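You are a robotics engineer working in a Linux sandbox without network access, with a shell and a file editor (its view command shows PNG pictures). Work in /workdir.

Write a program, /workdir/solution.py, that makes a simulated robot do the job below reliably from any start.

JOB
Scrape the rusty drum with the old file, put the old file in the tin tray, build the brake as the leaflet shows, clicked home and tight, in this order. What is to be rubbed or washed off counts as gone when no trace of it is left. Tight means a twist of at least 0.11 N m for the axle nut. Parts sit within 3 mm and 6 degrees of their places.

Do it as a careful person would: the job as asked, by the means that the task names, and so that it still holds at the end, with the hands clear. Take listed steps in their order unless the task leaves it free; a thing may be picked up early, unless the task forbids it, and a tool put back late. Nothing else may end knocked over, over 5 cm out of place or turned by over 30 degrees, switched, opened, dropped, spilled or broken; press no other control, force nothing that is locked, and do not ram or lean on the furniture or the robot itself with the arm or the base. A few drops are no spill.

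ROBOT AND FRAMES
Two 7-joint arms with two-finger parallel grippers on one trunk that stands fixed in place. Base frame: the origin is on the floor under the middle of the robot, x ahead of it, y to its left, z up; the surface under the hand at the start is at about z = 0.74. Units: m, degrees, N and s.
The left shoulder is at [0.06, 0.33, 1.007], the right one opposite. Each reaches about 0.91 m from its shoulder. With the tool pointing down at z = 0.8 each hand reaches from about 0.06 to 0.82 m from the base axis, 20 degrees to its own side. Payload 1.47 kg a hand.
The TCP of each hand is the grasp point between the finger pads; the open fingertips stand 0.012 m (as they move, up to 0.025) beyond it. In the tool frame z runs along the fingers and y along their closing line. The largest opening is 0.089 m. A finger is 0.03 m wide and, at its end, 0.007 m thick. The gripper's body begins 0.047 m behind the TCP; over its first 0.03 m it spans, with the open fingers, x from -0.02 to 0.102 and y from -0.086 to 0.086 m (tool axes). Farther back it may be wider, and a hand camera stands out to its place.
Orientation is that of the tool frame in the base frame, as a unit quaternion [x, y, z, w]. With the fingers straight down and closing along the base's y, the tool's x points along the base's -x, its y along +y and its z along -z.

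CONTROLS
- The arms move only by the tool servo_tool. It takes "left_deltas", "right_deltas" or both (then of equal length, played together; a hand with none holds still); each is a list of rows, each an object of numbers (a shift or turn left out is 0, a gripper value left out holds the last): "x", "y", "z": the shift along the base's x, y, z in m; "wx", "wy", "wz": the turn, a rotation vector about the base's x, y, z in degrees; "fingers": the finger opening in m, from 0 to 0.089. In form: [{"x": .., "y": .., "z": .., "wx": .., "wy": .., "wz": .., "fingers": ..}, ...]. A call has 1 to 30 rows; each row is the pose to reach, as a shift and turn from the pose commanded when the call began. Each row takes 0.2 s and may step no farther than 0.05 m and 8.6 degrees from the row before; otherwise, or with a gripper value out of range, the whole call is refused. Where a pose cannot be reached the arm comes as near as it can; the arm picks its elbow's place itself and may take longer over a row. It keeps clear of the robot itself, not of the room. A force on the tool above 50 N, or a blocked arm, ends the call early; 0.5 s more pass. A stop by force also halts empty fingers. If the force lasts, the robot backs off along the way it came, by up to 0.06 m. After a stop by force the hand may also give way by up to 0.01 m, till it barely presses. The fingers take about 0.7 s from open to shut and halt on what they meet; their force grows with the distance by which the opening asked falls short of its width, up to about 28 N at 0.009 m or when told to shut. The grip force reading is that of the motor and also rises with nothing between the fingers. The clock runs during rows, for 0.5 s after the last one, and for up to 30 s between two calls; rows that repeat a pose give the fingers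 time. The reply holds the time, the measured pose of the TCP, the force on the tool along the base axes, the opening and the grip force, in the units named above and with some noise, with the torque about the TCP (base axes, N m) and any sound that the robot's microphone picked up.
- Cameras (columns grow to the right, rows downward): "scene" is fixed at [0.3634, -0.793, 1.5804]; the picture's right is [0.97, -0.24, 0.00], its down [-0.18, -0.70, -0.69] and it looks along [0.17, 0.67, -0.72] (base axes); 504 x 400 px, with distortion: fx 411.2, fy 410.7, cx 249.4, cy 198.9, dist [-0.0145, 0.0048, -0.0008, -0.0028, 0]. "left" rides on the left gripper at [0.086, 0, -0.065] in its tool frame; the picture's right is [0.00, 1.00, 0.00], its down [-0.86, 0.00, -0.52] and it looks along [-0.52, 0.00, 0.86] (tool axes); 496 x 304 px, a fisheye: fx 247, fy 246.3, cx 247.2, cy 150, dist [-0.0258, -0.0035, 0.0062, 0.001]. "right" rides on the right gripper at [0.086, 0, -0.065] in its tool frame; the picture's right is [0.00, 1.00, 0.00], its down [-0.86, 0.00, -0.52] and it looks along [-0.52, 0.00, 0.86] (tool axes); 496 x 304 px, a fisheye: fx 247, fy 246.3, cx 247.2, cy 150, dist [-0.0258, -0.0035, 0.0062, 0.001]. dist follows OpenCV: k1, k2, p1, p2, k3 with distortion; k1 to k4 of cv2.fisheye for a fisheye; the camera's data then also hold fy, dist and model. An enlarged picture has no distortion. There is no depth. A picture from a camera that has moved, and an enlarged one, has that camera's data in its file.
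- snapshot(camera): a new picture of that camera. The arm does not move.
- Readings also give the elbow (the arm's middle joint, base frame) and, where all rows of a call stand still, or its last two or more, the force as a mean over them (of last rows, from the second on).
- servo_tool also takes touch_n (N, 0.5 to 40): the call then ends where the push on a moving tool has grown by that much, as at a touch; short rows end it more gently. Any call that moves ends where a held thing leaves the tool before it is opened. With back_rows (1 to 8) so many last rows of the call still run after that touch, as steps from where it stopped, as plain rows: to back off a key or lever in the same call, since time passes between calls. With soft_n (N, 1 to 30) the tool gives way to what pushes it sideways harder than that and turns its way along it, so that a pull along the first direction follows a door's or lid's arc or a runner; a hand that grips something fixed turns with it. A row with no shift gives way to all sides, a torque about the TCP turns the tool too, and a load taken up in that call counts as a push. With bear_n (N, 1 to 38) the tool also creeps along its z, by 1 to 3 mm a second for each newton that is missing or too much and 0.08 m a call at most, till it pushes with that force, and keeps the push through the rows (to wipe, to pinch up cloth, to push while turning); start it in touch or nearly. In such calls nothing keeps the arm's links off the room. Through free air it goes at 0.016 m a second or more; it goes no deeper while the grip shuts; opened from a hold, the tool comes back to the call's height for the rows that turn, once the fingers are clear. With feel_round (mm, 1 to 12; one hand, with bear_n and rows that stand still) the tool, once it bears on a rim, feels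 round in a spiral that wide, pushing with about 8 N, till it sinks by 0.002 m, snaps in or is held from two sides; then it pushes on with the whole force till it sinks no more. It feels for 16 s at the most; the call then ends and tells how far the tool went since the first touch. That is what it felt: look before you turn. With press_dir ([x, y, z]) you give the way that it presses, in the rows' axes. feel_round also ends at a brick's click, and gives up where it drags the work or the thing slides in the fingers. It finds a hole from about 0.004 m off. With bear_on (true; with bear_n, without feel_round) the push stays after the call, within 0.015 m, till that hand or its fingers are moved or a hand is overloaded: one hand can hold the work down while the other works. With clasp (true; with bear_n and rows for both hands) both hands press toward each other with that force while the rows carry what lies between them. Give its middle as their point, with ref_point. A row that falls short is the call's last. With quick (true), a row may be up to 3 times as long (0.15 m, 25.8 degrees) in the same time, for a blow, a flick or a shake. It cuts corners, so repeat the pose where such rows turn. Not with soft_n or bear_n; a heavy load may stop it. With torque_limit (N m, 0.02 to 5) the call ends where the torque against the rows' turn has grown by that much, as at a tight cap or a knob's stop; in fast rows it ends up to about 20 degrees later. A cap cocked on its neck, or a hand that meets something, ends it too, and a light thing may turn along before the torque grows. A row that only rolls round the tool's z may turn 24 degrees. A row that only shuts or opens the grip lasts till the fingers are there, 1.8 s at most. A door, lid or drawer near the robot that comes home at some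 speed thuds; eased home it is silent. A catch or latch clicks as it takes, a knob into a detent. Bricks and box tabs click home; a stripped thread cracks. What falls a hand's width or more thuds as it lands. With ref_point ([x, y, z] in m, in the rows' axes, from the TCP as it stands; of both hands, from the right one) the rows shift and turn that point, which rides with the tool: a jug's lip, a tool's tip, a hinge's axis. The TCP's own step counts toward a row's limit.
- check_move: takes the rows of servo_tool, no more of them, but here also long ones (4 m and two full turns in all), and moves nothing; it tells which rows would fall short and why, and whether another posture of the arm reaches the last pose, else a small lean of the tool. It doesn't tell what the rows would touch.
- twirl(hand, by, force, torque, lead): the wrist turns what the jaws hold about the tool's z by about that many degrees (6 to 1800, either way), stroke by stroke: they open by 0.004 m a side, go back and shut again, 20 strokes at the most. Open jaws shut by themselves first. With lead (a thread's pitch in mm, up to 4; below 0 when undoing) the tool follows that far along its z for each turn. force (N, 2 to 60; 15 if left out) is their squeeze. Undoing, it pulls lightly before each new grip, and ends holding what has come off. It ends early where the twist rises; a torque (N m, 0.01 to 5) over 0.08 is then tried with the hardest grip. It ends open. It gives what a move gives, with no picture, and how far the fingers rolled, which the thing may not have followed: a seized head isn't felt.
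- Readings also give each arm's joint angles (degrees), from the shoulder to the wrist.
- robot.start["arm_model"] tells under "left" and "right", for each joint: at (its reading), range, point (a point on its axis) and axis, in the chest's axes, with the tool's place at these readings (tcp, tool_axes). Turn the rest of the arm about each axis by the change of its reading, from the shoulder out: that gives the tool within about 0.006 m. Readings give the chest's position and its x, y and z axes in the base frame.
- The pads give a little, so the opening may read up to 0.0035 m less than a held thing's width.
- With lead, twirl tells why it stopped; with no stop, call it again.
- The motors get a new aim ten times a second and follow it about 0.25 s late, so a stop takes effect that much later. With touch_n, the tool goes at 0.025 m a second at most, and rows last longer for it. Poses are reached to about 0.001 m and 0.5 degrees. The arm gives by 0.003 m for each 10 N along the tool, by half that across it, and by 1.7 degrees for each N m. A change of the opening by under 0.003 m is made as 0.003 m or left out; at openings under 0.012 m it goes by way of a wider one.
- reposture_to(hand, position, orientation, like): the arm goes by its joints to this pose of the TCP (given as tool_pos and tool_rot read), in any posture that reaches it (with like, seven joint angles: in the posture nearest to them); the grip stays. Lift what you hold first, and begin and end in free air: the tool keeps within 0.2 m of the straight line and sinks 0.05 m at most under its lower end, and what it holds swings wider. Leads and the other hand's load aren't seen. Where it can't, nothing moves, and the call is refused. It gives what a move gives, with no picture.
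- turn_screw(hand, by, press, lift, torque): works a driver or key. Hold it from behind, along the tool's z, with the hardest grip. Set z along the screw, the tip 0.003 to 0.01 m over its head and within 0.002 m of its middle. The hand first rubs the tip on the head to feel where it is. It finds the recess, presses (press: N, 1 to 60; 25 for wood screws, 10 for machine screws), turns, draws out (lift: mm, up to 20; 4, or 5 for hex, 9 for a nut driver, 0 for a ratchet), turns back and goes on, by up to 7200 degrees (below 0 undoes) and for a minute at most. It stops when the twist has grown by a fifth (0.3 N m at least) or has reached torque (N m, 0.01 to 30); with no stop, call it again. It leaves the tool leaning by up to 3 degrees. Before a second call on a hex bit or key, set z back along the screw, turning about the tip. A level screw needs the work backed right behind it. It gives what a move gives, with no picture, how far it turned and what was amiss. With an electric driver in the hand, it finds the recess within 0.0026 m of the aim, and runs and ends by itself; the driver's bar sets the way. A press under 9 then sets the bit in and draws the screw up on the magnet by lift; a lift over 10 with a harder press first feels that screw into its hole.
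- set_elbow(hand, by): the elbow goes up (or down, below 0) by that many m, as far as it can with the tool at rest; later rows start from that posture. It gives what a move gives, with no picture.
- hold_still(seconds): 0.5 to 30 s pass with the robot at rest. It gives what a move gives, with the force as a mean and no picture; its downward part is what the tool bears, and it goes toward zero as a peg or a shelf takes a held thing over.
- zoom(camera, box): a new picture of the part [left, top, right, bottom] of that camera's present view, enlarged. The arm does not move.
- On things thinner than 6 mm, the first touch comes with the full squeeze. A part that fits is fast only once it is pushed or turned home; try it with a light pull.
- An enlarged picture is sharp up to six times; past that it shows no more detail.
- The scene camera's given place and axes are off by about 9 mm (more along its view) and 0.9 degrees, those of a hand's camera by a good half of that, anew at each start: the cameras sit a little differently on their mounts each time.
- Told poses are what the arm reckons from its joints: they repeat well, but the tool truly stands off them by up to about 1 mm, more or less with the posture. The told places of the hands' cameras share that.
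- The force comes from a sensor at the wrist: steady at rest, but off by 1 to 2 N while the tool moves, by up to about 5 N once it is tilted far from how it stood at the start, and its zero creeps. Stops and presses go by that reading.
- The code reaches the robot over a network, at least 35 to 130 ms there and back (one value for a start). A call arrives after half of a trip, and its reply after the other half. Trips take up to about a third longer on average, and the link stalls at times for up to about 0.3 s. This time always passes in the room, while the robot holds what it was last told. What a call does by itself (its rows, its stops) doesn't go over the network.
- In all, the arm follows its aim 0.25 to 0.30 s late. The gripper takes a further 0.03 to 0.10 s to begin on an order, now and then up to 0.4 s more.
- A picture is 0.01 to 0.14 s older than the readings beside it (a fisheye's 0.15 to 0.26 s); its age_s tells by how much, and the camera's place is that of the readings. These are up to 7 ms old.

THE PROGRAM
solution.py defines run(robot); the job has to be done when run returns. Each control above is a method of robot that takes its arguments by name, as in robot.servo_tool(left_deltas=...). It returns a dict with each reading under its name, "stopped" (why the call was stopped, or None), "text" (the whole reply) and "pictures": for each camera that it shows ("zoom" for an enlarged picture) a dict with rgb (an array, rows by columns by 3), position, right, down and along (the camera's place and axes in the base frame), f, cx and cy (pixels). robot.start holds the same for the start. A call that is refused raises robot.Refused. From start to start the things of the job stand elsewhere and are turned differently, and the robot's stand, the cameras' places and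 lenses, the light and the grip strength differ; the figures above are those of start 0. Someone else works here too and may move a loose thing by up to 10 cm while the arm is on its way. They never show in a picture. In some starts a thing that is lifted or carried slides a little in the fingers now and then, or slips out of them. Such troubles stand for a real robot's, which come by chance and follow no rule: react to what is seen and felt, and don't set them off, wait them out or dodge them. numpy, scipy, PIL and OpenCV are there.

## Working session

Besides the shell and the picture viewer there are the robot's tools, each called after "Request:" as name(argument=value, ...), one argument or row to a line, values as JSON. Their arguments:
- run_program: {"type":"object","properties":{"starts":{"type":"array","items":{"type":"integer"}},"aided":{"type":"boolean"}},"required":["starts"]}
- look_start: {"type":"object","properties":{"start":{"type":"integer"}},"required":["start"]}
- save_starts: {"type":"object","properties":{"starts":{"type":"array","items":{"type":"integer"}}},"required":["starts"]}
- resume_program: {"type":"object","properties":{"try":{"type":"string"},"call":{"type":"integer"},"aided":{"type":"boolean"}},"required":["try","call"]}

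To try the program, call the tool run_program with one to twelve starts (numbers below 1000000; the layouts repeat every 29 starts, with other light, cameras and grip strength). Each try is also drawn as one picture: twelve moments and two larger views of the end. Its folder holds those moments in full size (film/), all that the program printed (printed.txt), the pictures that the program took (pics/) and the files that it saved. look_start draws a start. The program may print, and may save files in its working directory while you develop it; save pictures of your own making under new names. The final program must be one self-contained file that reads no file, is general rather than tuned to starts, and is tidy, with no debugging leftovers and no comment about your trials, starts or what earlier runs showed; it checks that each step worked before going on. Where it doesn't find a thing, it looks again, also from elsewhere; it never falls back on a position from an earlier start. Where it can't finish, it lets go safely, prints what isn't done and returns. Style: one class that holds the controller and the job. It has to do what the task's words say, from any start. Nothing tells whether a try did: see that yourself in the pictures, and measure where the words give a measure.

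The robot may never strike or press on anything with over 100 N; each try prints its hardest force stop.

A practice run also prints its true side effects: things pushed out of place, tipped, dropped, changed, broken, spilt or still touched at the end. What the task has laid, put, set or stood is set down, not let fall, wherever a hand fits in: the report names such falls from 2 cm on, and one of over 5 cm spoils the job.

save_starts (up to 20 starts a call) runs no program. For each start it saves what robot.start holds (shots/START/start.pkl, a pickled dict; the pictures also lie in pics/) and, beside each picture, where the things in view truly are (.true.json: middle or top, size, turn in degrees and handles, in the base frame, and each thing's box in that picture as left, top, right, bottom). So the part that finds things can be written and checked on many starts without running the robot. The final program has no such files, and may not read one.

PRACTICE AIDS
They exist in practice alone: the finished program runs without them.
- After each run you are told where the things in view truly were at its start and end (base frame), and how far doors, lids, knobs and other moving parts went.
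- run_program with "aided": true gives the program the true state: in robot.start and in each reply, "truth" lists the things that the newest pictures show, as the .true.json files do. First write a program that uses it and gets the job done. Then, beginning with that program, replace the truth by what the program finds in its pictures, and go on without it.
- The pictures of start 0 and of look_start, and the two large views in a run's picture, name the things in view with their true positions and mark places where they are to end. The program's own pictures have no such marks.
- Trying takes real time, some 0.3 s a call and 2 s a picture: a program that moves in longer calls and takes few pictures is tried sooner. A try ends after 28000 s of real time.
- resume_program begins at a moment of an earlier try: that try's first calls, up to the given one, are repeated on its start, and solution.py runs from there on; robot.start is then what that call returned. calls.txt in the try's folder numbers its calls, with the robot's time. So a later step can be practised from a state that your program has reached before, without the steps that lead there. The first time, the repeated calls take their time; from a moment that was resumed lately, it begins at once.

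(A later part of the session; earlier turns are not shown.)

View /workdir/view/a.png

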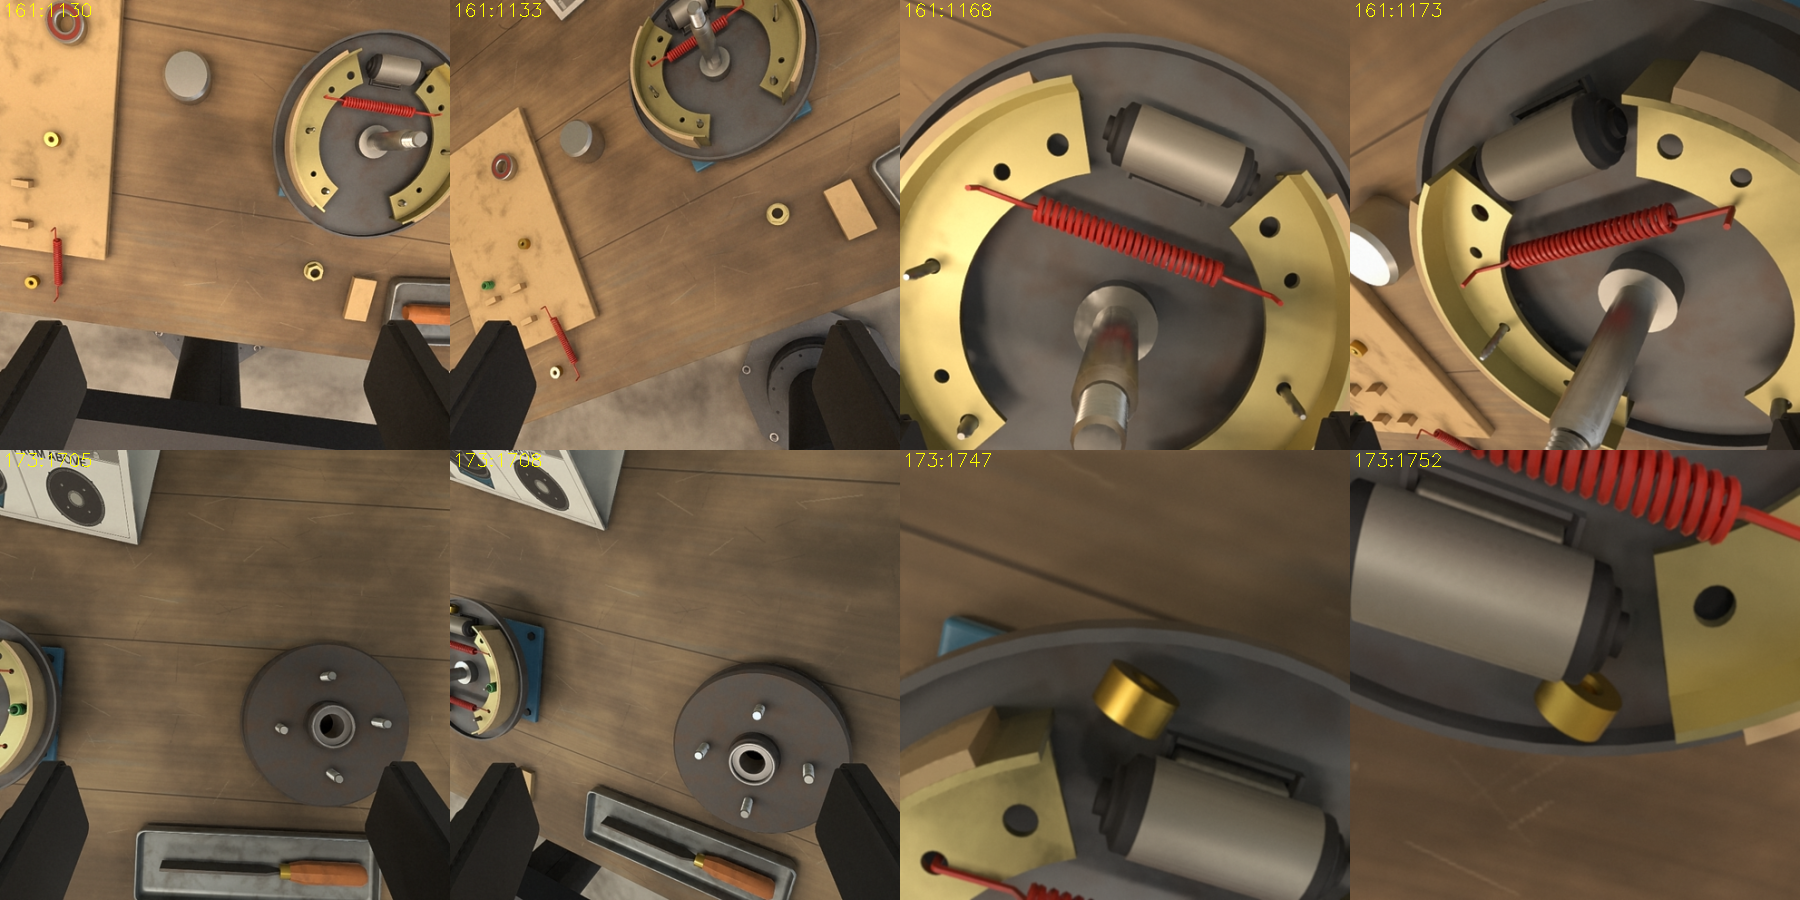

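```bash
cd /workdir && wc -l src/*.py && cat src/58_grasping.py && cat src/60_handling.py
```

```text
    15 src/00_head.py
    96 src/10_geom.py
   184 src/20_shapes.py
   326 src/30_vision.py
   301 src/40_hand.py
   350 src/50_robot.py
   175 src/55_survey.py
    61 src/58_grasping.py
   301 src/60_handling.py
   138 src/62_scrape.py
   239 src/66_drum.py
   254 src/70_brake.py
     4 src/90_run.py
  2444 total
    # ------------------------------------------------------------ choosing grasps

    def way_out(self, tool, boxes, points):
        """How a hand gets free from this pose, for each mm of height: straight up, or else back along its fingers."""
        for way in (Z, tool[:3, 2] / tool[2, 2]):
            if all(self.room(shift(height * way) @ tool, boxes, points, 1) > 0.8 for height in (0.6, 8, 20, 40)):
                return way
        return None

    def options(self, hand, kind, pose, points, taking=False):
        """For a part to be put at this pose, or taken from it: each grasp's least cost, and a function that works one out."""
        arm, grasps = self.arm[hand], self.grasps(kind)
        tools = (pose @ grasps["spins"])[None] @ grasps["tool"][:, None]
        points = points[norm(points - pose[:3, 3]) < 330]
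        wide = opened(grasps["width"], 9 if taking else 5)
        boxes = hand_boxes(wide)
        corners = corners_of(boxes).T + (fingertip(grasps["width"]) - fingertip(wide)) * Z[:, None]
        tips = (tools[..., :3, :3] @ corners[:, :8] + tools[..., :3, 3:]).swapaxes(-1, -2)
        gaps = np.minimum((tips[..., 2] - self.ground(tips)).min(-1),
                          (tools[..., 2, :3] @ corners).min(-1) + tools[..., 2, 3] - self.table)
        costs = self.effort(hand, tools) + np.maximum(1.3 - gaps, 0) + (grasps["width"] * tools[..., 2, 1] / 16) ** 2
        costs[(gaps <= 0.3) | (angle(tools[..., :3, 2], -Z) >= 66)] = np.inf

        @cache
        def work_out(index):
            best = np.inf, None
            for spin in np.argsort(costs[index]):
                tool, cost = tools[index, spin], costs[index, spin]
                if cost >= best[0]:
                    break
                room = self.room(tool, boxes, points, 4, 3)
                cost += 0.12 * max(4 - room, 0) ** 2
                if room < 0.8 or cost >= best[0] or (way := self.way_out(tool, boxes, points)) is None:
                    continue
                cost += 0 if way is Z else 6 if taking else np.inf
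                if cost < best[0] and np.isfinite(strain(arm, shift(25 * way) @ tool)) and posture(arm, tool) is not None:
                    best = cost, tool
            return best

        return costs.min(1), work_out

    def fittings(self, hand, kind, pose, points):
        """The options for a part at its place in the brake."""
        bound, work_out = self.options(hand, kind, pose, points)
        return np.where(self.grasps(kind)["final"], bound, np.inf), work_out

    def cheapest(self, kind, *ends, patience=600):
        """The grasp that suits all these options best: cost, grip and a tool pose for each."""
        own = self.grasps(kind)["cost"]
        least, best = own + sum(bound for bound, _ in ends), (np.inf, None, None)
        for index in np.argsort(least)[:patience]:
            if least[index] >= best[0] - 0.05:
                break
            cost, tools = own[index], []
            for _, work_out in ends:
                if cost < best[0]:
                    more, tool = work_out(index)
                    cost, tools = cost + more, tools + [tool]
            if cost < best[0]:
                best = cost, self.grasps(kind)["tool"][index], tools
        return best

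    # ------------------------------------------------------------ handling parts
    # A grip is the tool's pose in a thing's axes; a load's "held" is its pose in the tool's axes.

    def span(self, thing):
        """Lowest and highest level of a thing."""
        heights = self.skin(thing)[:, 2]
        return heights.min(), heights.max()

    def holds(self, hand):
        grasps = self.grasps(self.load[hand]["kind"])
        return max(grasps["least"] - 5.5, 1.2) < self.width(hand) < grasps["width"] + 2.5

    def check_hold(self, hand):
        if not self.holds(hand):
            raise Surprise("the " + self.load[hand]["kind"] + " is not held")

    def reach(self, hand, tool):
        """Goes the last bit to a grasp, minding touches, and backs off if the fingers meet something early."""
        start = self.tool(hand)
        self.move(hand, tool, touch_n=4)
        if norm((self.tool(hand) - tool)[:3, 3]) > 3.5:
            self.blocked.append((hand, tool))
            self.move(hand, start)
            raise Surprise("the fingers met something")

    def close_on(self, hand, thing, grip, tool):
        """Shuts the fingers on a thing that was planned to be taken with this grip and tool pose."""
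        self.fingers(hand, 0)
        thing["held"] = shift(apply(inv(self.tool(hand)), tool[:3, 3]) * [1, 0, 1]) @ inv(grip)
        self.load[hand] = thing

    def let_go(self, hand, spare=5):
        thing, self.load[hand] = self.load[hand], None
        thing["pose"] = self.tool(hand) @ thing["held"]
        self.fingers(hand, opened(self.grasps(thing["kind"])["width"], spare))

    def take(self, hand, thing, grip, tool, spare=9):
        """Shuts the hand on a thing with this grip, after a last look from just above; gives the force felt in free air."""
        width = self.grasps(thing["kind"])["width"]
        height = max(18, self.span(thing)[1] + 8 - apply(tool, corners_of(hand_boxes(width)[:1]))[:, 2].min())
        way = self.way_out(tool, hand_boxes(opened(width, spare)), self.obstacles(thing))
        way = Z if way is None else way
        way = way - way @ tool[:3, 1] * tool[:3, 1]
        way = thing["way"] = way / way[2]
        self.park(OTHER[hand])
        self.fingers(hand, opened(width, spare))
        self.travel(hand, shift(height * way) @ tool)
        pose, borne = self.glance(hand, thing, (2, 2, 0.3, 0.01, 0.01, 2))
        if borne is not None and borne < 0.5:
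            self.forget(thing)
            raise Surprise("the " + thing["kind"] + " is not where it was")
        tool, thing["pose"] = placed(tool, apply(pose @ inv(thing["pose"]), tool[:3, 3])), pose
        self.align(hand, shift(height * way) @ tool)
        free = self.force(hand)
        self.reach(hand, tool)
        self.close_on(hand, thing, grip, tool)
        return free

    def lift(self, hand):
        self.rise(hand, 30, 15, self.load[hand]["way"], touch_n=10)
        self.check_hold(hand)

    def check_load(self, hand):
        """Looks how the load truly sits between the fingers: about as it was taken, or slid down, or swung."""
        thing, tool, best = self.load[hand], self.tool(hand), 0.45
        thing["pose"], twisted = tool @ thing["held"], 6 * (thing["kind"] == "shoe")
        down = tool[:3, 1] * tool[2, 1] - Z + 0.01 * tool[:3, 2]
        axes = frame(down, np.cross(tool[:3, 1], down), tool[:3, 3])
        for span, swings, limits, margin, enough in (
                (3, (0, 0, 0), (1.5, 0.8, 1, 0.5, 4, 0.5), 0.03, 0.8), (8, (0, 0, 0), (0.4, 0.8, 6, 0.5, 4, 0.5), 0.05, 0.55),
                (12, (0, 20, twisted), (8, 0.8, 8, 0.5 + twisted / 2, 15, 0.5 + twisted), 0.1, 0)):
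            self.check_hold(hand)
            pose, borne = self.glance(hand, thing, limits, axes, span, swings)
            if borne is None:
                return
            if borne > best + margin:
                thing["held"] = inv(self.tool(hand)) @ pose
            if (best := max(best, borne)) > enough:
                return

    def set_down(self, hand, release, rest):
        """Lets the load go at this pose, or where it first touches, and looks how it came to rest."""
        thing = self.load[hand]
        self.travel(hand, lifted(release @ inv(thing["held"]), 25))
        self.check_load(hand)
        self.move(hand, lifted(tool := release @ inv(thing["held"]), 8))
        if not self.move(hand, lifted(tool, -8), touch_n=2) and (self.tool(hand) - tool)[2, 3] > 6:
            self.blocked.append((hand, tool))
            raise Surprise("the hand does not get down to the table")
        self.let_go(hand, 9)
        self.rise(hand, 45)
        thing.update(pose=rest, doubtful=False)
        self.find_again(thing, 12)

    def stages(self, thing, *hands):
        """Ways to set a part down within reach of these hands: cost, pose at which it is let go, pose in which it comes to rest."""
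        tilt, kind = angle(thing["pose"][:3, 2], Z), thing["kind"]
        ways = [(0, 0, 0)]
        if kind == "spring":
            ways = [(12, max(tilt, 90), max(tilt, 90))] + [(13, 30, 90), (14, 0, 90)] * int(tilt < 60)
        elif tilt > 45 and kind == "shoe":
            ways += [(12, 90, 90)]
        elif tilt > 45 and kind != "file":
            ways = [(0, 0, 0), (0.6, 20, 0), (0.6, -20, 0), (7, 90, 90), (7.5, 105, 90), (12, tilt, tilt)]
            ways += [(1.5, 40, 0), (1.5, -40, 0)] * (kind in ("bearing", "retainer", "nut"))
            ways += [(3, 54, 0), (3, -54, 0)] * (kind in ("bearing", "nut"))
        spots = self.plate[:3, 3] + grid(np.arange(-230, 151, 10), np.arange(-60, 481, 10), [0])
        spots[:, 2] = self.ground(spots)
        spots = spots[norm((spots - self.plate[:3, 3])[:, :2]) > 150]
        shoulders, others = [self.arm[hand]["shoulder"] for hand in hands], KDTree(self.obstacles(thing)[::2, :2])
        awkward = np.max([((norm((spots - shoulder)[:, :2]) - 510) / 90) ** 2 for shoulder in shoulders], 0)
        inward = heading(shoulders[0] - spots.mean(0))
        for cost, release, rest in ways:
            for yaw, spin in grid(np.arange(0, 360, 45) if kind in LONG else (0, 60, -60), (0, 30) if kind == "nut" else [0]):
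                poses = [turn((inward + yaw) * Z) @ turn(a * Y) @ turn(spin * Z) for a in (release, rest)]
                skins = [apply(pose, self.shapes[kind]["skin"]) for pose in poses]
                bases = [np.r_[skin[:, :2].mean(0), skin[:, 2].min()] for skin in skins]
                footprint = np.unique(np.round((skins[1] - bases[1])[:, :2] / 8), axis=0) * 8
                free = others.query(spots[:, None, :2] + footprint, distance_upper_bound=60)[0].min(1).clip(1, 60)
                rating = np.where(free > 11, awkward + 60 / free, np.inf)
                if np.isfinite(rating.min()):
                    yield (cost + 0.3 * rating.min(),
                           *(shift(spots[rating.argmin()] - base) @ pose for base, pose in zip(bases, poses)))

    def put_aside(self, hand):
        """Sets the load down on a free spot."""
        thing = self.load[hand]
        grasps, points = self.grasps(thing["kind"]), self.obstacles(thing)
        ways = [(cost + 4 * drop, lifted(release @ spin, drop), rest) for cost, release, rest in self.stages(thing, hand)
                for spin in grasps["spins"] for drop in (0, 4, 10)]
        paths = [[lifted(release @ inv(thing["held"]), height) for height in (3, 30)] for _, release, _ in ways]
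        best = self.choose("set the " + thing["kind"] + " down", hand, paths, np.array([way[0] for way in ways]),
                           hand_boxes(opened(grasps["width"])), points)
        self.set_down(hand, *ways[best][1:])

    def rough_pinches(self, thing):
        """Ways to get a part between the fingers just anyhow, as (cost, hand, tool pose, width), the easiest first."""
        skin, (centre, _) = self.skin(thing), self.ball(thing)
        end, found = skin[norm((skin - centre)[:, :2]).argmax()] - centre, []
        level = max(skin[:, 2].min() + 1.5, skin[:, 2].max() - 22)
        for along, yaw, pitch in grid((0, 0.7, -0.7), np.arange(0, 360, 15), (-20, 0, 20, 35, 50, 58, 66)):
            tips = placed(downward(yaw, pitch), np.r_[(centre + along * end)[:2], level]) @ shift(15 * np.sign(pitch) * X)
            x, y, z = apply(inv(tips), skin).T
            held = y[(np.abs(x) < 14.5) & (z < -0.5) & (z > -40)]
            if len(held) > 5 and (width := np.ptp(held)) < 70:
                tool = tips @ shift(0, held.min() + width / 2, -fingertip(width))
                found += [(self.effort(hand, tool) + width / 8 + 4 * abs(along) + abs(pitch) / 30, hand, tool, width)
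                          for hand in self.arm]
        return sorted((option for option in found if np.isfinite(option[0])), key=lambda option: option[0])

    def drag_paths(self, thing, shunned):
        """The best shifts that give a part more room, bring it within easy reach and take it away from a place."""
        skin, (centre, _), points = self.skin(thing), self.ball(thing), self.obstacles(thing)
        others = KDTree(points[np.abs(points[:, 2] - skin[:, 2].min() - 36) < 35, :2])

        def rating(path):
            gaps = [others.query(skin[::3, :2] + k * path[:2])[0].min() for k in np.linspace(0, 1, 12)]
            stretch = min(abs(norm((centre + path - arm["shoulder"])[:2]) - 490) for arm in self.arm.values())
            level = np.ptp(self.ground(skin + path)) == 0 and apply(inv(self.plate), centre + path)[0] > BENCH[0, 0] + 50
            return (stretch / 130) ** 2 + 60 / (gaps[-1] + 1) - norm(centre + path - shunned) / 25 \
                + 30 * (min(gaps) < min(gaps[0] - 1, 4)) + 60 * (not level)

        return sorted((length * compass(bearing) for length, bearing in grid((30, 50, 80), np.arange(0, 360, 20))), key=rating)[:10]

    def drag(self, thing, shunned):
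        """Pinches a part just anyhow and draws it to a better place; tells whether there was a way to do so."""
        points, paths = self.obstacles(thing), self.drag_paths(thing, shunned)
        for _, hand, tool, width in self.rough_pinches(thing):
            boxes = hand_boxes(round(opened(width)))
            way = self.way_out(tool, boxes, np.vstack([points, self.skin(thing)]))
            for path in paths if way is not None else ():
                if all(self.room(shift(k * path) @ tool, boxes, points, 1) > 0.8 for k in (0.15, 0.3, 0.6, 1)) \
                        and all(posture(self.arm[hand], shift(more) @ tool) is not None for more in (0 * Z, 30 * way, path)):
                    self.park(OTHER[hand])
                    self.fingers(hand, opened(width))
                    self.travel(hand, shift(25 * way) @ tool)
                    self.reach(hand, tool)
                    self.fingers(hand, 0)
                    self.move(hand, shift(path + 2 * Z) @ tool, 10, touch_n=8)
                    thing["pose"] = shift((self.tool(hand) - tool)[:3, 3] * [1, 1, 0]) @ thing["pose"]
                    self.fingers(hand, opened(width))
                    self.rise(hand, 30, way=way, touch_n=8)
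                    self.find_again(thing, 14)
                    return True
        return False

    def make_room(self, thing):
        """Draws a part that has no proper grasp to a better place, or else a neighbour out of its way."""
        centre = self.ball(thing)[0]
        near = sorted(((norm(self.skin(other) - centre).min() * (other is not thing), other) for other in self.things
                       if other["kind"] in STOCK and not other.get("fixed")), key=lambda pair: pair[0])
        if not any(self.drag(other, centre) for distance, other in near if distance < 130):
            raise Trouble("the " + thing["kind"] + " cannot be reached")

    def meeting(self, grips):
        """Where in the air a part is best passed between hands that hold it with these grips."""
        left, right = grips["left"][:3, 2], grips["right"][:3, 2]
        across = unit(right - left) if norm(right - left) > 0.1 else grips["left"][:3, 0]
        own = inv(frame(across, left + right + 0.01 * grips["left"][:3, 0]))
        poses = np.array([shift(x, y, self.table + 230) @ turn(yaw * Z) @ turn(tilt * Y) @ frame(Y, -Z) @ own
                          for x, y, yaw, tilt in grid(self.plate[0, 3] + [-170, -130], (-60, 0, 60), (-40, -20, 0, 20, 40),
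                                                      np.arange(-180, 180, 20))])
        cost = sum(self.effort(hand, poses @ grip) for hand, grip in grips.items())
        for i in np.argsort(cost)[:12]:
            if np.isfinite(cost[i]) and all(posture(self.arm[hand], drawn_back(poses[i] @ grip, back)) is not None
                                            for hand, grip in grips.items() for back in (0, 130)):
                return cost[i], poses[i]
        return np.inf, None

    def ranked(self, kind, end, count=60):
        """The best grasps under these options, as (cost, grip, tool pose)."""
        grasps, (bound, work_out), found = self.grasps(kind), end, []
        for index in np.argsort(grasps["cost"] + bound)[:min(6 * count, np.isfinite(bound).sum())]:
            cost, tool = work_out(index)
            if tool is not None:
                found.append((cost + grasps["cost"][index], grasps["tool"][index], tool))
        return sorted(found, key=lambda option: option[0])[:count]

    def passing(self, kind, giver, gives, takes):
        """The cheapest pair of ranked grasps that lets the giver pass a part to the other hand, and where."""
        wide, best = opened(self.grasps(kind)["width"]), (np.inf, None, None, None)
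        for give, take in sorted(((g, t) for g in gives for t in takes), key=lambda pair: pair[0][0] + pair[1][0]):
            cost = give[0] + take[0]
            if cost + 2.5 > best[0]:
                break
            if all(hands_apart(drawn_back(give[1], one), wide, drawn_back(take[1], other), wide) > 4
                   for one, other in ((0, 0), (0, 20), (20, 0), (0, 50), (50, 0))):
                more, pose = self.meeting({giver: give[1], OTHER[giver]: take[1]})
                if cost + more < best[0]:
                    best = cost + more, give, take, pose
        return best

    def hand_over(self, giver, grip, pose):
        """Passes the giver's load, held at this pose, to the other hand, which takes it with this grip."""
        taker, thing, tool = OTHER[giver], self.load[giver], pose @ grip
        wide = opened(self.grasps(thing["kind"])["width"])
        self.travel(giver, pose @ inv(thing["held"]))
        self.check_load(giver)
        self.align(giver, pose @ inv(thing["held"]))
        self.fingers(taker, wide)
        self.travel(taker, drawn_back(tool, 130))
        self.check_hold(giver)
        self.align(taker, drawn_back(tool, 40))
        self.reach(taker, tool)
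        self.load[giver] = None
        self.close_on(taker, thing, grip, tool)
        self.fingers(giver, wide)
        self.follow({giver: between(self.aim[giver], drawn_back(self.aim[giver], 110), 20)})
        self.park(giver)
        self.check_hold(taker)

    def plans(self, thing, goal):
        """Ways to get a part to its goal: cost, the first hand, its grip and tool pose, and what comes then."""
        kind, points, best = thing["kind"], self.obstacles(thing), np.inf
        takes = {hand: self.options(hand, kind, thing["pose"], points, True) for hand in self.arm}
        puts = {hand: self.fittings(hand, kind, goal, points) for hand in self.arm}
        hands = [hand for hand in self.arm if np.isfinite(takes[hand][0]).any()]
        last = min(self.arm, key=lambda hand: puts[hand][0].min() + 2 * (hand not in hands))
        for hand in hands if not thing.get("doubtful") else ():
            cost, grip, tools = self.cheapest(kind, takes[hand], puts[hand])
            if grip is not None:
                best = min(best, cost)
                yield cost, hand, grip, tools[0], dict(place=tools[1] @ inv(grip))
        for extra, release, rest, hand in sorted(((*stage, hand) for hand in hands for stage in self.stages(thing, hand, last)),
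                                                 key=lambda stage: stage[0]):
            if extra + 3.5 > best:
                break
            cost, grip, tools = self.cheapest(kind, takes[hand], self.options(hand, kind, release, points))
            if grip is not None and 0.3 * cost + extra + 3 < best:
                after = min(self.cheapest(kind, self.options(then, kind, rest, points, True), puts[then])[0] for then in self.arm)
                best = min(best, cost := 0.3 * cost + extra + 1.5 + min(after, 25))
                yield cost, hand, grip, tools[0], dict(release=tools[1] @ inv(grip), rest=rest)
        for hand in hands if best > 9 and self.shapes[kind]["size"] > 18 else ():
            cost, give, take, pose = self.passing(kind, hand, self.ranked(kind, takes[hand]), self.ranked(kind, puts[OTHER[hand]]))
            if pose is not None:
                yield cost + 2, hand, *give[1:], dict(meeting=pose, grip=take[1], place=take[2] @ inv(take[1]))

    def fetch(self, kind, goal):
        """Gets a loose part into a hand with a grip that suits the goal; gives the hand and the part's pose there."""
        for _ in range(9):
            loose = [thing for thing in self.all(kind) if not thing.get("fixed")]
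            astray = [thing for thing in loose if norm((self.ball(thing)[0] - goal[:3, 3])[:2]) < 170
                      and self.span(thing)[1] > self.plate[2, 3]]
            plans = [(thing, *plan) for thing in astray or loose for plan in self.plans(thing, goal)]
            if not plans:
                self.find_again(thing := (astray or loose)[0], 12)
                if not any(self.plans(thing, goal)):
                    self.make_room(thing)
                continue
            thing, _, hand, grip, tool, then = min(plans, key=lambda plan: plan[1])
            self.take(hand, thing, grip, tool)
            self.lift(hand)
            if "release" in then:
                self.set_down(hand, **then)
                continue
            if "meeting" in then:
                self.hand_over(hand, then["grip"], then["meeting"])
                hand = OTHER[hand]
            return hand, then["place"]
        raise Trouble("the " + kind + " could not be taken the right way")
```

```bash
cd /workdir && cat src/40_hand.py && cat /tmp/t150.py && cat /tmp/t152.py
```

```text
# ---------------------------------------------------------------- hand and arm

MOUNT = frame((-0.5171, 0, 0.856), Y, (86.2, 0, -65.1))
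WIDE = 89


def fingertip(opening):
    """How far the fingertips stand beyond the TCP."""
    return np.sqrt(55 ** 2 - (opening / 2 - 9) ** 2) - 30


@cache
def hand_boxes(opening):
    """The hand as boxes (low and high corner, tool axes); all but the fingers have a margin."""
    half, tip = opening / 2, fingertip(opening)
    side = [(-15, half, tip - 12, 15, half + 7, tip),
            (-15, half, tip - 44, 15, half + 12.5, tip - 12),
            (-16, half, tip - 56, 16, half + 25, tip - 37),
            (-17, half, -95, 17, 52 + 0.8 * half, tip - 52)]
    middle = [(-22, -52, -80, 22, 52, -46.5), (0, -30, -90, 42, 30, -46.5), (-39, -54, -170, 39, 54, -68),
              (-62, -35, -150, 0, 35, -78), (68, -24, -102, 114, 24, -58), (0, -18, -150, 114, 18, -85),
              (-55, -55, -300, 55, 55, -150)]
    mirrored = [(x0, -y1, z0, x1, -y0, z1) for x0, y0, z0, x1, y1, z1 in side]
    return np.array(side + mirrored + middle, float).reshape(-1, 2, 3)


def corners_of(boxes):
    return boxes[:, grid((0, 1), (0, 1), (0, 1)).astype(int), np.arange(3)].reshape(-1, 3)


def box_distance(boxes, points, limit=30):
    """Least distance from points to boxes, along a box axis (below 0 inside), at most limit."""
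    points = np.ascontiguousarray(points.T, np.float32)
    near = (points > boxes[:, 0].min(0)[:, None] - limit) & (points < boxes[:, 1].max(0)[:, None] + limit)
    points = points[:, near[0] & near[1] & near[2]]
    middle, half = boxes.mean(1).T.astype(np.float32), (boxes[:, 1] - boxes[:, 0]).T.astype(np.float32) / 2
    out = np.abs(points[:, None] - middle[..., None]) - half[..., None]
    return float(out.max(0).min(initial=limit))


@cache
def hand_frame(opening):
    """Points on the edges of the hand's boxes."""
    return np.vstack([line(a, b, 3 + abs(a[2]) / 20)["edges"][0][:, :3] for box in hand_boxes(opening)
                      for a in corners_of(box[None]) for b in corners_of(box[None])
                      if (a != b).sum() == 1 and (b >= a).all()])


def hands_apart(one, one_opening, other, other_opening):
    """Free distance between two hands."""
    return min(box_distance(hand_boxes(one_opening), apply(inv(one) @ other, hand_frame(other_opening)), 12),
               box_distance(hand_boxes(other_opening), apply(inv(other) @ one, hand_frame(one_opening)), 12))


def drawn_back(tool, distance):
    return tool @ shift(-distance * Z)


def easiest_pair(ones, others, back, gap):
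    """Of two lists of (cost, grip) on studs, the cheapest grips with which either hand can come and go."""
    pairs = sorted(((a + b, one, other) for a, one in ones for b, other in others), key=lambda pair: pair[0])
    return next(((cost, one, other) for cost, one, other in pairs
                 if all(hands_apart(drawn_back(one, a), 24, drawn_back(other, b), 24) > gap
                        for a, b in ((0, 0), (0, back), (back, 0)))), (np.inf, None, None))


def make_arm(model, chest):
    axes, points = unit(model["axis"]) @ chest[:3, :3].T, apply(chest, 1000 * np.array(model["point"]))
    twists = np.zeros((7, 4, 4))
    twists[:, :3, :3] = np.cross(axes[:, None], -np.eye(3))
    twists[:, :3, 3] = np.cross(points, axes)
    tool = chest @ frame(model["tool_axes"][2], model["tool_axes"][0], 1000 * np.array(model["tcp"]))
    return dict(at=np.array(model["at"]), range=np.array(model["range"]), axes=axes, points=points,
                twists=twists, squares=twists @ twists, tool=tool, shoulder=points[1])


def forward(arm, joints):
    """The tool's pose and each joint's axis and place at these joint angles."""
    t = np.radians(joints - arm["at"])[:, None, None]
    links = np.eye(4) + np.sin(t) * arm["twists"] + (1 - np.cos(t)) * arm["squares"]
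    for i in range(1, 7):
        links[i] = links[i - 1] @ links[i]
    axes = np.einsum("ijk,ik->ij", links[:, :3, :3], arm["axes"])
    points = np.einsum("ijk,ik->ij", links[:, :3, :3], arm["points"]) + links[:, :3, 3]
    return links[6] @ arm["tool"], axes, points


def wrist_turn(arm, tools):
    """How far the camera's side is turned from pointing away from the shoulder."""
    x, z = tools[..., :3, 0], tools[..., :3, 2]
    level = x + x[..., 2:] / np.maximum(1 - z[..., 2:], 1e-6) * (z - Z)
    return wrap(heading(level) - heading(tools[..., :3, 3] - 247 * z - arm["shoulder"]))


def strain(arm, tools):
    """A quick measure of how awkward poses are for the arm; infinite out of its reach."""
    z = tools[..., :3, 2]
    wrist = tools[..., :3, 3] - 247 * z - arm["shoulder"]
    stretch = norm(wrist - 76 * unit(wrist - z * (wrist * z).sum(-1, keepdims=True)))
    lean = angle(z, -Z)
    cost = (lean / 40) ** 2 + (np.maximum(stretch - 605, 0) / 30) ** 2 + (np.maximum(280 - stretch, 0) / 60) ** 2
    from_other = norm((wrist + 2 * arm["shoulder"][1] * Y)[..., :2])
    cost += (wrist_turn(arm, tools) / 170) ** 4 + (np.maximum(220 - from_other, 0) / 30) ** 2
    crossed = (from_other < 165) | (wrist[..., 0] < 100) & (wrist[..., 1] * np.sign(arm["shoulder"][1]) < -390)
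    return np.where((stretch < 644) & (stretch > 170) & (lean < 100) & ~crossed, cost, np.inf)


def posture(arm, tool, margin=10):
    """Joint angles with the elbow up that reach the pose, well within their ranges, or None."""
    if not np.isfinite(strain(arm, tool)):
        return None
    facing = heading(tool[:3, 3] - 247 * tool[:3, 2] - arm["shoulder"])
    joints = np.array([np.sign(arm["axes"][0, 2]) * facing, 15, 0, 85, 0, 70,
                       np.sign(arm["axes"][6, 2]) * wrist_turn(arm, tool)])
    for i in range(28):
        now, axes, points = forward(arm, joints)
        miss = np.r_[(tool[:3, 3] - now[:3, 3]) / 300, cv2.Rodrigues(tool[:3, :3] @ now[:3, :3].T)[0][:, 0]]
        if i > 12 and norm(miss) < 1e-3:
            joints[6] = wrap(joints[6])
            inside = (joints > arm["range"][:, 0] + margin) & (joints < arm["range"][:, 1] - margin)
            return joints if inside.all() else None
        slopes = np.vstack([np.cross(axes, now[:3, 3] - points).T / 300, axes.T])
        back = slopes.T @ np.linalg.inv(slopes @ slopes.T + 5e-4 * np.eye(6))
        relax = -0.5 * np.radians(joints) * [0, 0, 1, 0, 1, 0, 0] * (i < 10)
        step = np.degrees(back @ (miss - slopes @ relax) + relax)
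        joints = joints + step * min(1, 25 / (np.abs(step).max() + 1e-9))
    return None


def halts(arm, begin, end):
    """Joint angles at which to halt between two postures, the last being the end.

    The robot only goes evenly by its joints as long as that keeps the tool near the straight line.
    """
    way = np.array([forward(arm, joints)[0][:3, 3] for joints in np.linspace(begin, end, 9)])
    chord = np.linspace(way[0], way[-1], 9)
    if norm(way - chord).max() < 130 and way[:, 2].min() > chord[:, 2].min() - 30:
        return [end]
    return halts(arm, begin, (begin + end) / 2) + halts(arm, (begin + end) / 2, end)


def between(a, b, step=45, swing=8):
    """Poses on the straight way from a to b, the last being b."""
    way, spin = b[:3, 3] - a[:3, 3], twist(a, b)
    count = max(1, int(np.ceil(max(norm(way) / step, norm(spin) / swing))))
    return [placed(turn(spin * k) @ a, a[:3, 3] + way * k) for k in np.arange(1, count + 1) / count]


def lifted(pose, height):
    return shift(height * Z) @ pose


# ---------------------------------------------------------------- grasps

LONG, ROUND = ("shoe", "spring", "file"), ("bearing", "spacer", "coil", "retainer", "cap")


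def symmetries(kind):
    """The turns that make no difference to a part; a retainer looks the same upside down, but does not snap so."""
    step = dict(nut=60, cylinder=180, spring=180, shoe=360, file=360).get(kind, 15)
    flips = (0,) if kind in (*SNAPS, "nut") else (0, 180)
    return np.array([turn(flip * X, 15 * Z * (kind == "shoe")) @ turn(spin * Z)
                     for flip in flips for spin in range(0, 360, step)])


def pinches(kind):
    """Where a part can be pinched: frame (y along the closing line), width, pad contact (x, z) and its worth."""
    down = downward(0)

    def upright(low, high):
        return grid([0], spaced(low, high, 0.7))

    if kind == "shoe":
        rim = [(turn(a * Z) @ shift(85.4, 0, 23.5) @ downward(side), 7.3,
                grid(1.49 * np.sign(side) * (spaced(-61, 61, 1.3) - a), spaced(-6, 6, 1)))
               for a in (-56, -52, -45, -30, -15, 0, 15, 30, 45, 52, 56) for side in (90, -90)]
        return rim + [(turn(a * Z) @ frame(X, side, (68, 0, 15)), 3.6, grid(spaced(-40, 40, 2), spaced(-11, 11, 1)))
                      for a in (-20, 0, 20) for side in (Y, -Y)]
    if kind == "spring":
        return [(turn(a * Y) @ shift(0, y, 0) @ downward(90), 9.6, grid(spaced(-35, 35, 2) - y, (-1, 0, 1)))
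                for a in np.arange(0, 360, 7.5) for y in (0, -20, 20, -30, 30) + (-10, 10) * int(a == 0)]
    if kind == "file":
        return [(turn(roll * X) @ shift(x, 0, 0) @ downward(side), width,
                 grid(spaced(*ends, 2) - x, (-1.5, 0, 1.5)) * [np.cos(np.radians(side)), 1])
                for places, rolls, width, ends in (((12, 27, 42, 60), [0], 20, (-5, 125)),
                                                   ((-67, -90), (0, 45, 90, 135), 24, (-118, -51)))
                for x, roll, side in grid(places, rolls, (0, 180))]
    if kind == "cylinder":
        return [(down, 54, grid(spaced(-2.5, 2.5, 1), spaced(-2.5, 2.5, 1)))]
    width, contact = dict(bearing=(40, upright(-5, 5)), spacer=(24, upright(-20, 20)), coil=(13.3, upright(-6.5, 6.5)),
                          retainer=(16, upright(-4, 4)), cap=(51.5, upright(-14, 18)),
                          nut=(19, grid(spaced(-5, 5, 1), spaced(-6, 3.4, 0.7))))[kind]
    flange = [(turn(a * Z) @ down, 25.4, upright(3.6, 6)) for a in (0, 30)]
    return [(down, width, contact)] + flange * (kind == "nut")


def make_grasps(kind, shape):
    """Tool poses in the part's axes that hold it well, with their costs, and its width in the fingers."""
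    tools, costs, widths = [], [], []
    reach, slack = dict(spacer=20, cap=18).get(kind, 6), dict(shoe=5).get(kind, 1.6)
    for base, width, contact in pinches(kind):
        tip = fingertip(width)
        contact = np.c_[contact[:, 0], 0 * contact[:, 0], contact[:, 1]]
        pitches = np.arange(-180, 180, 10) if kind in (*SNAPS, "nut") else \
            np.arange(-50, 51, 10) if kind in LONG else np.arange(-90, 91, 10)
        offsets = (0, -5, 5, -10, 10) if kind not in LONG else (0,)
        depths = spaced(-reach / 2, reach + 4, reach / 4)
        if kind == "spring":
            pitches, depths = (0, -8, 8, -16, 16, -24, 24, -36, 36, -50, 50), (1.6, 2.8, 3.8, 8, 16)
        for pitch, aside, depth in grid(pitches, offsets, depths):
            if kind == "spring":
                depth = (depth - 15 * np.sin(np.radians(abs(pitch)))) / np.cos(np.radians(pitch))
            tool = turn(pitch * Y) @ shift(aside, 0, depth - tip)
            x, _, z = apply(inv(tool), contact).T
            under = (np.abs(x) < 14.3) & (z < tip - 0.7) & (z > tip - 40)
            share = under.mean() * max(1, np.ptp(contact[:, 0]) / 30)
            if share < (0.2 if kind == "spring" else 0.33) or depth > reach + 4:
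                continue
            part = apply(inv(base @ tool), shape["skin"])
            if min(box_distance(hand_boxes(width + spare), part - deeper * Z, 1)
                   for spare, deeper in ((slack, 0), (9, 1.5))) < 0.1:
                continue
            tools.append(base @ tool)
            widths.append(width)
            off_centre = norm(base[:2, 3] - shape["skin"][:, :2].mean(0))
            costs.append(-np.log(min(share, 1)) + (aside / 14) ** 2 + 1 / (2 + tip - z[under].mean())
                         + (off_centre / 45) ** 2)
    tools, widths = np.array(tools), np.array(widths)
    final = dict(nut=(tools[:, 2, 2] < -0.9999) & (norm(tools[:, :2, 3]) < 0.1) & (widths == widths.min()),
                 spring=np.abs(tools[:, 2, 1]) < 0.01).get(kind, widths > 0)
    return dict(tool=tools, cost=np.array(costs), spins=symmetries(kind), final=final,
                width=widths.max(), least=widths.min())


def opened(width, spare=9):
    """An opening that leaves a part of this width free."""
    return min(max(width + spare, 13), WIDE)


def file_grip(slant=0):
    """The tool's pose on the file's handle, butt in the palm, with the file swung this much toward the camera."""
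    return turn(90 * X) @ shift(-77, 0, 0) @ downward(0, 90 - slant)


def stud_grip(out, way, side):
    """The tool's pose, pointing this way, on the drum's stud that lies toward out; side is the camera's, along z."""
    tool = drawn_back(frame(way, side * Z, STUD * out), fingertip(9) - 10)
    return lifted(tool, 48.5 - apply(tool, corners_of(hand_boxes(9)[:1]))[:, 2].min())


def roll_over():
    """The drum's pose at each degree as it is tipped over toward x, from open side up to studs up.

    Early on it is drawn back as well, so that it stays within reach of both arms.
    """
    rim, poses = np.array([(60, 0, 73), (92, 0, 46), (95, 0, 43), (97.5, 0, 10), (97.5, 0, 5), (95, 0, 0)]), [OPEN_UP]
    for _ in range(180):
        points = apply(poses[-1], rim)
        poses.append(turn(Y, points[apply(turn(Y / 2), points)[:, 2].argmin()]) @ poses[-1])
    return np.array([shift(-np.interp(tilt, (6, 38), (0, 75)) * X) @ pose for tilt, pose in enumerate(poses)])


def strokes(inner, outer, count):
    """Angles and radii of a zigzag over a sector of the drum's floor; it lingers by the hub and by the wall."""
    way = []
    for i in range(count):
        radius = np.interp((i, i + 1), (count / 7, count - count / 7), (inner, outer))
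        half = (180 / len(SECTORS) + np.degrees(7 / radius)) * (-1) ** i * [1, -1]
        way.append(np.linspace(*zip(half, radius), int(np.ptp(half) / 7.6) + 2)[1:])
    return np.vstack([[(side, inner) for side in spaced(0, 180 / len(SECTORS) + np.degrees(7 / inner), 7)], *way])


FILE_END, SECTORS = 125 * X, np.arange(6) * 60 + 30
OPEN_UP = shift(73 * Z) @ turn(180 * X)
OTHER = dict(left="right", right="left")
HEADROOM, MARGIN, LEVELS = 58, 26, np.array([0, 100, 140, 180, 215, 250, 290, 340, 390, 440])
THREAD, TIGHT = 1.5, 0.2

# ---------------------------------------------------------------- the job

# What lies about: how many of each, and the colour by which it is told from the bench.
STOCK = dict(file=(1, "odd"), shoe=(2, "odd"), spring=(2, "red"), bearing=(2, "odd"), cap=(1, "grey"),
             cylinder=(1, "odd"), spacer=(1, "dark"), coil=(2, "green"), nut=(1, "odd"), retainer=(2, "odd"))

# The leaflet's steps: the part, its pose on the backing plate and the height from which it is brought down.
STEPS = [("cylinder", shift(66, 0, 16.3), 10),
         ("shoe", turn(90 * Z), 30), ("shoe", turn(-90 * Z), 30),
         ("spring", shift(40, 0, 21), 13), ("spring", shift(-40, 0, 21), 13),
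         ("coil", shift(0, 69, 23.5), 25), ("coil", shift(0, -69, 23.5), 25),
         ("retainer", shift(0, 69, 35.3), 10), ("retainer", shift(0, -69, 35.3), 10),
         ("bearing", shift(0, 0, 18), 86), ("spacer", shift(0, 0, 44), 74),
         ("drum", shift(0, 0, 3)),
         ("bearing", shift(0, 0, 70.2), 34), ("nut", shift(0, 0, 82), 22), ("cap", shift(0, 0, 82), 34)]

SNAPS = ("cylinder", "spring", "retainer", "cap")

# The bench in the axes of the plate, which is bolted to it: its top, and the places that are looked over.
BENCH = np.array([(-284, -640), (400, 742)])
TILES = [(-130, 130), (-130, 450), (160, 470), (160, 200), (50, -280), (-170, -250)]
import sys,json
src=open('/workdir/tools/sim.py').read()
exec(src[:src.index('import os; os.chdir')].replace('N=int(sys.argv[1]) if len(sys.argv)>1 else 0','N=5'))
print(PL[5])
A=np.zeros((3,3));b=np.zeros(3)
for n in (949,952):
    c=json.load(open(f'/workdir/runs/055_start150/pics/{n}_zoom.json')); im=cv2.cvtColor(cv2.imread(f'/workdir/runs/055_start150/pics/{n}_zoom.png'),cv2.COLOR_BGR2HSV)
    v,u=np.nonzero((im[...,0]>45)&(im[...,0]<85)&(im[...,1]>90)); d=unit(np.array(c['along'])+(u.mean()-c['cx'])/c['f']*np.array(c['right'])+(v.mean()-c['cy'])/c['f']*np.array(c['down']))
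    M=np.eye(3)-np.outer(d,d); A+=M; b+=M@(1000*np.array(c['position']))
print('coil at',np.linalg.solve(A,b))
def setup(x,y,n=5,tilt=0,kind='coil'):
    global N; N=n
    j=BrakeJob(Proxy(Sim(n))); j.find_plate()
    j.all('file')[0].update(pose=j.all('tray')[0]['pose']@shift(0,0,16),fixed=True)
    j.all('drum')[0]['pose']=j.on_bench(10,-400)
    for k,place,*_ in STEPS[:5]:
        t=next(t for t in j.all(k) if not t.get('fixed')); t.update(pose=j.plate@place,fixed=True)
    c=j.all(kind)[0]; R=turn(tilt*Y); c['pose']=j.on_bench(x,y,-apply(R,j.shapes[kind]['skin'])[:,2].min())@R
    return j,c
import sys; part=int(sys.argv[1])
exec(open('/tmp/t150.py').read())
import time
old=BrakeJob.rough_pinches
def new(self, thing):
    skin, (centre, _) = self.skin(thing), self.ball(thing)
    end, found = skin[norm((skin - centre)[:, :2]).argmax()] - centre, []
    level = max(skin[:, 2].min() + 1.5, skin[:, 2].max() - 22)
    for along, yaw, pitch, roll, aside in grid((0, 0.7, -0.7)[:3 if norm(end) > 15 else 1], np.arange(0, 360, 15), (-20, -6, 0, 6, 20, 35, 50, 58, 66), (0, -15, 15), (0, -12, 12)):
        tips = placed(downward(yaw, pitch, roll), centre + along * end) @ shift(aside * X)
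        tips = lifted(tips, level - apply(tips, grid((-15, 15), (-18, 18), [0]))[:, 2].min())
        x, y, z = apply(inv(tips), skin).T
        held = y[(np.abs(x) < 14.5) & (z < -0.5) & (z > -40)]
        if len(held) > 5 and (width := np.ptp(held)) < 70:
            tool = tips @ shift(0, held.min() + width / 2, -fingertip(width))
            found += [(self.effort(hand, tool) + width / 8 + 4 * abs(along) + abs(pitch) / 30 + abs(roll)/8 + 3*(1-len(held)/len(skin)), hand, tool, width)
                      for hand in self.arm]
    return sorted((option for option in found if np.isfinite(option[0])), key=lambda option: option[0])
def can(j,thing):
    points, paths = j.obstacles(thing), j.drag_paths(thing, j.ball(thing)[0]); points=points[norm(points-j.ball(thing)[0])<400]; allp=np.vstack([points, j.skin(thing)])
    for _, hand, tool, width in j.rough_pinches(thing):
        boxes = hand_boxes(round(opened(width)))
        way = j.way_out(tool, boxes, allp)
        for path in paths if way is not None else ():
            if all(j.room(shift(k * path) @ tool, boxes, points, 1) > 0.8 for k in (0.15, 0.3, 0.6, 1)) \
                    and all(posture(j.arm[hand], shift(more) @ tool) is not None for more in (0 * Z, 30 * way, path)):
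                return True
    return False
for i,(r,b) in enumerate([(r,b) for r in (88,98,106,116) for b in (0,25,-25,65,-65,90,180)]):
    if i%2!=part: continue
    x,y=r*compass(b)[:2]; j,c=setup(x,y,n=(5,1,3)[i%3],tilt=90*(i%3==1)); t0=time.time()
    BrakeJob.rough_pinches=old; a=can(j,c); t1=time.time()
    BrakeJob.rough_pinches=new; bb=can(j,c); print(r,b,'n',N,'old',a,'new',bb,'%.0f %.0f s'%(t1-t0,time.time()-t1),flush=True)
```

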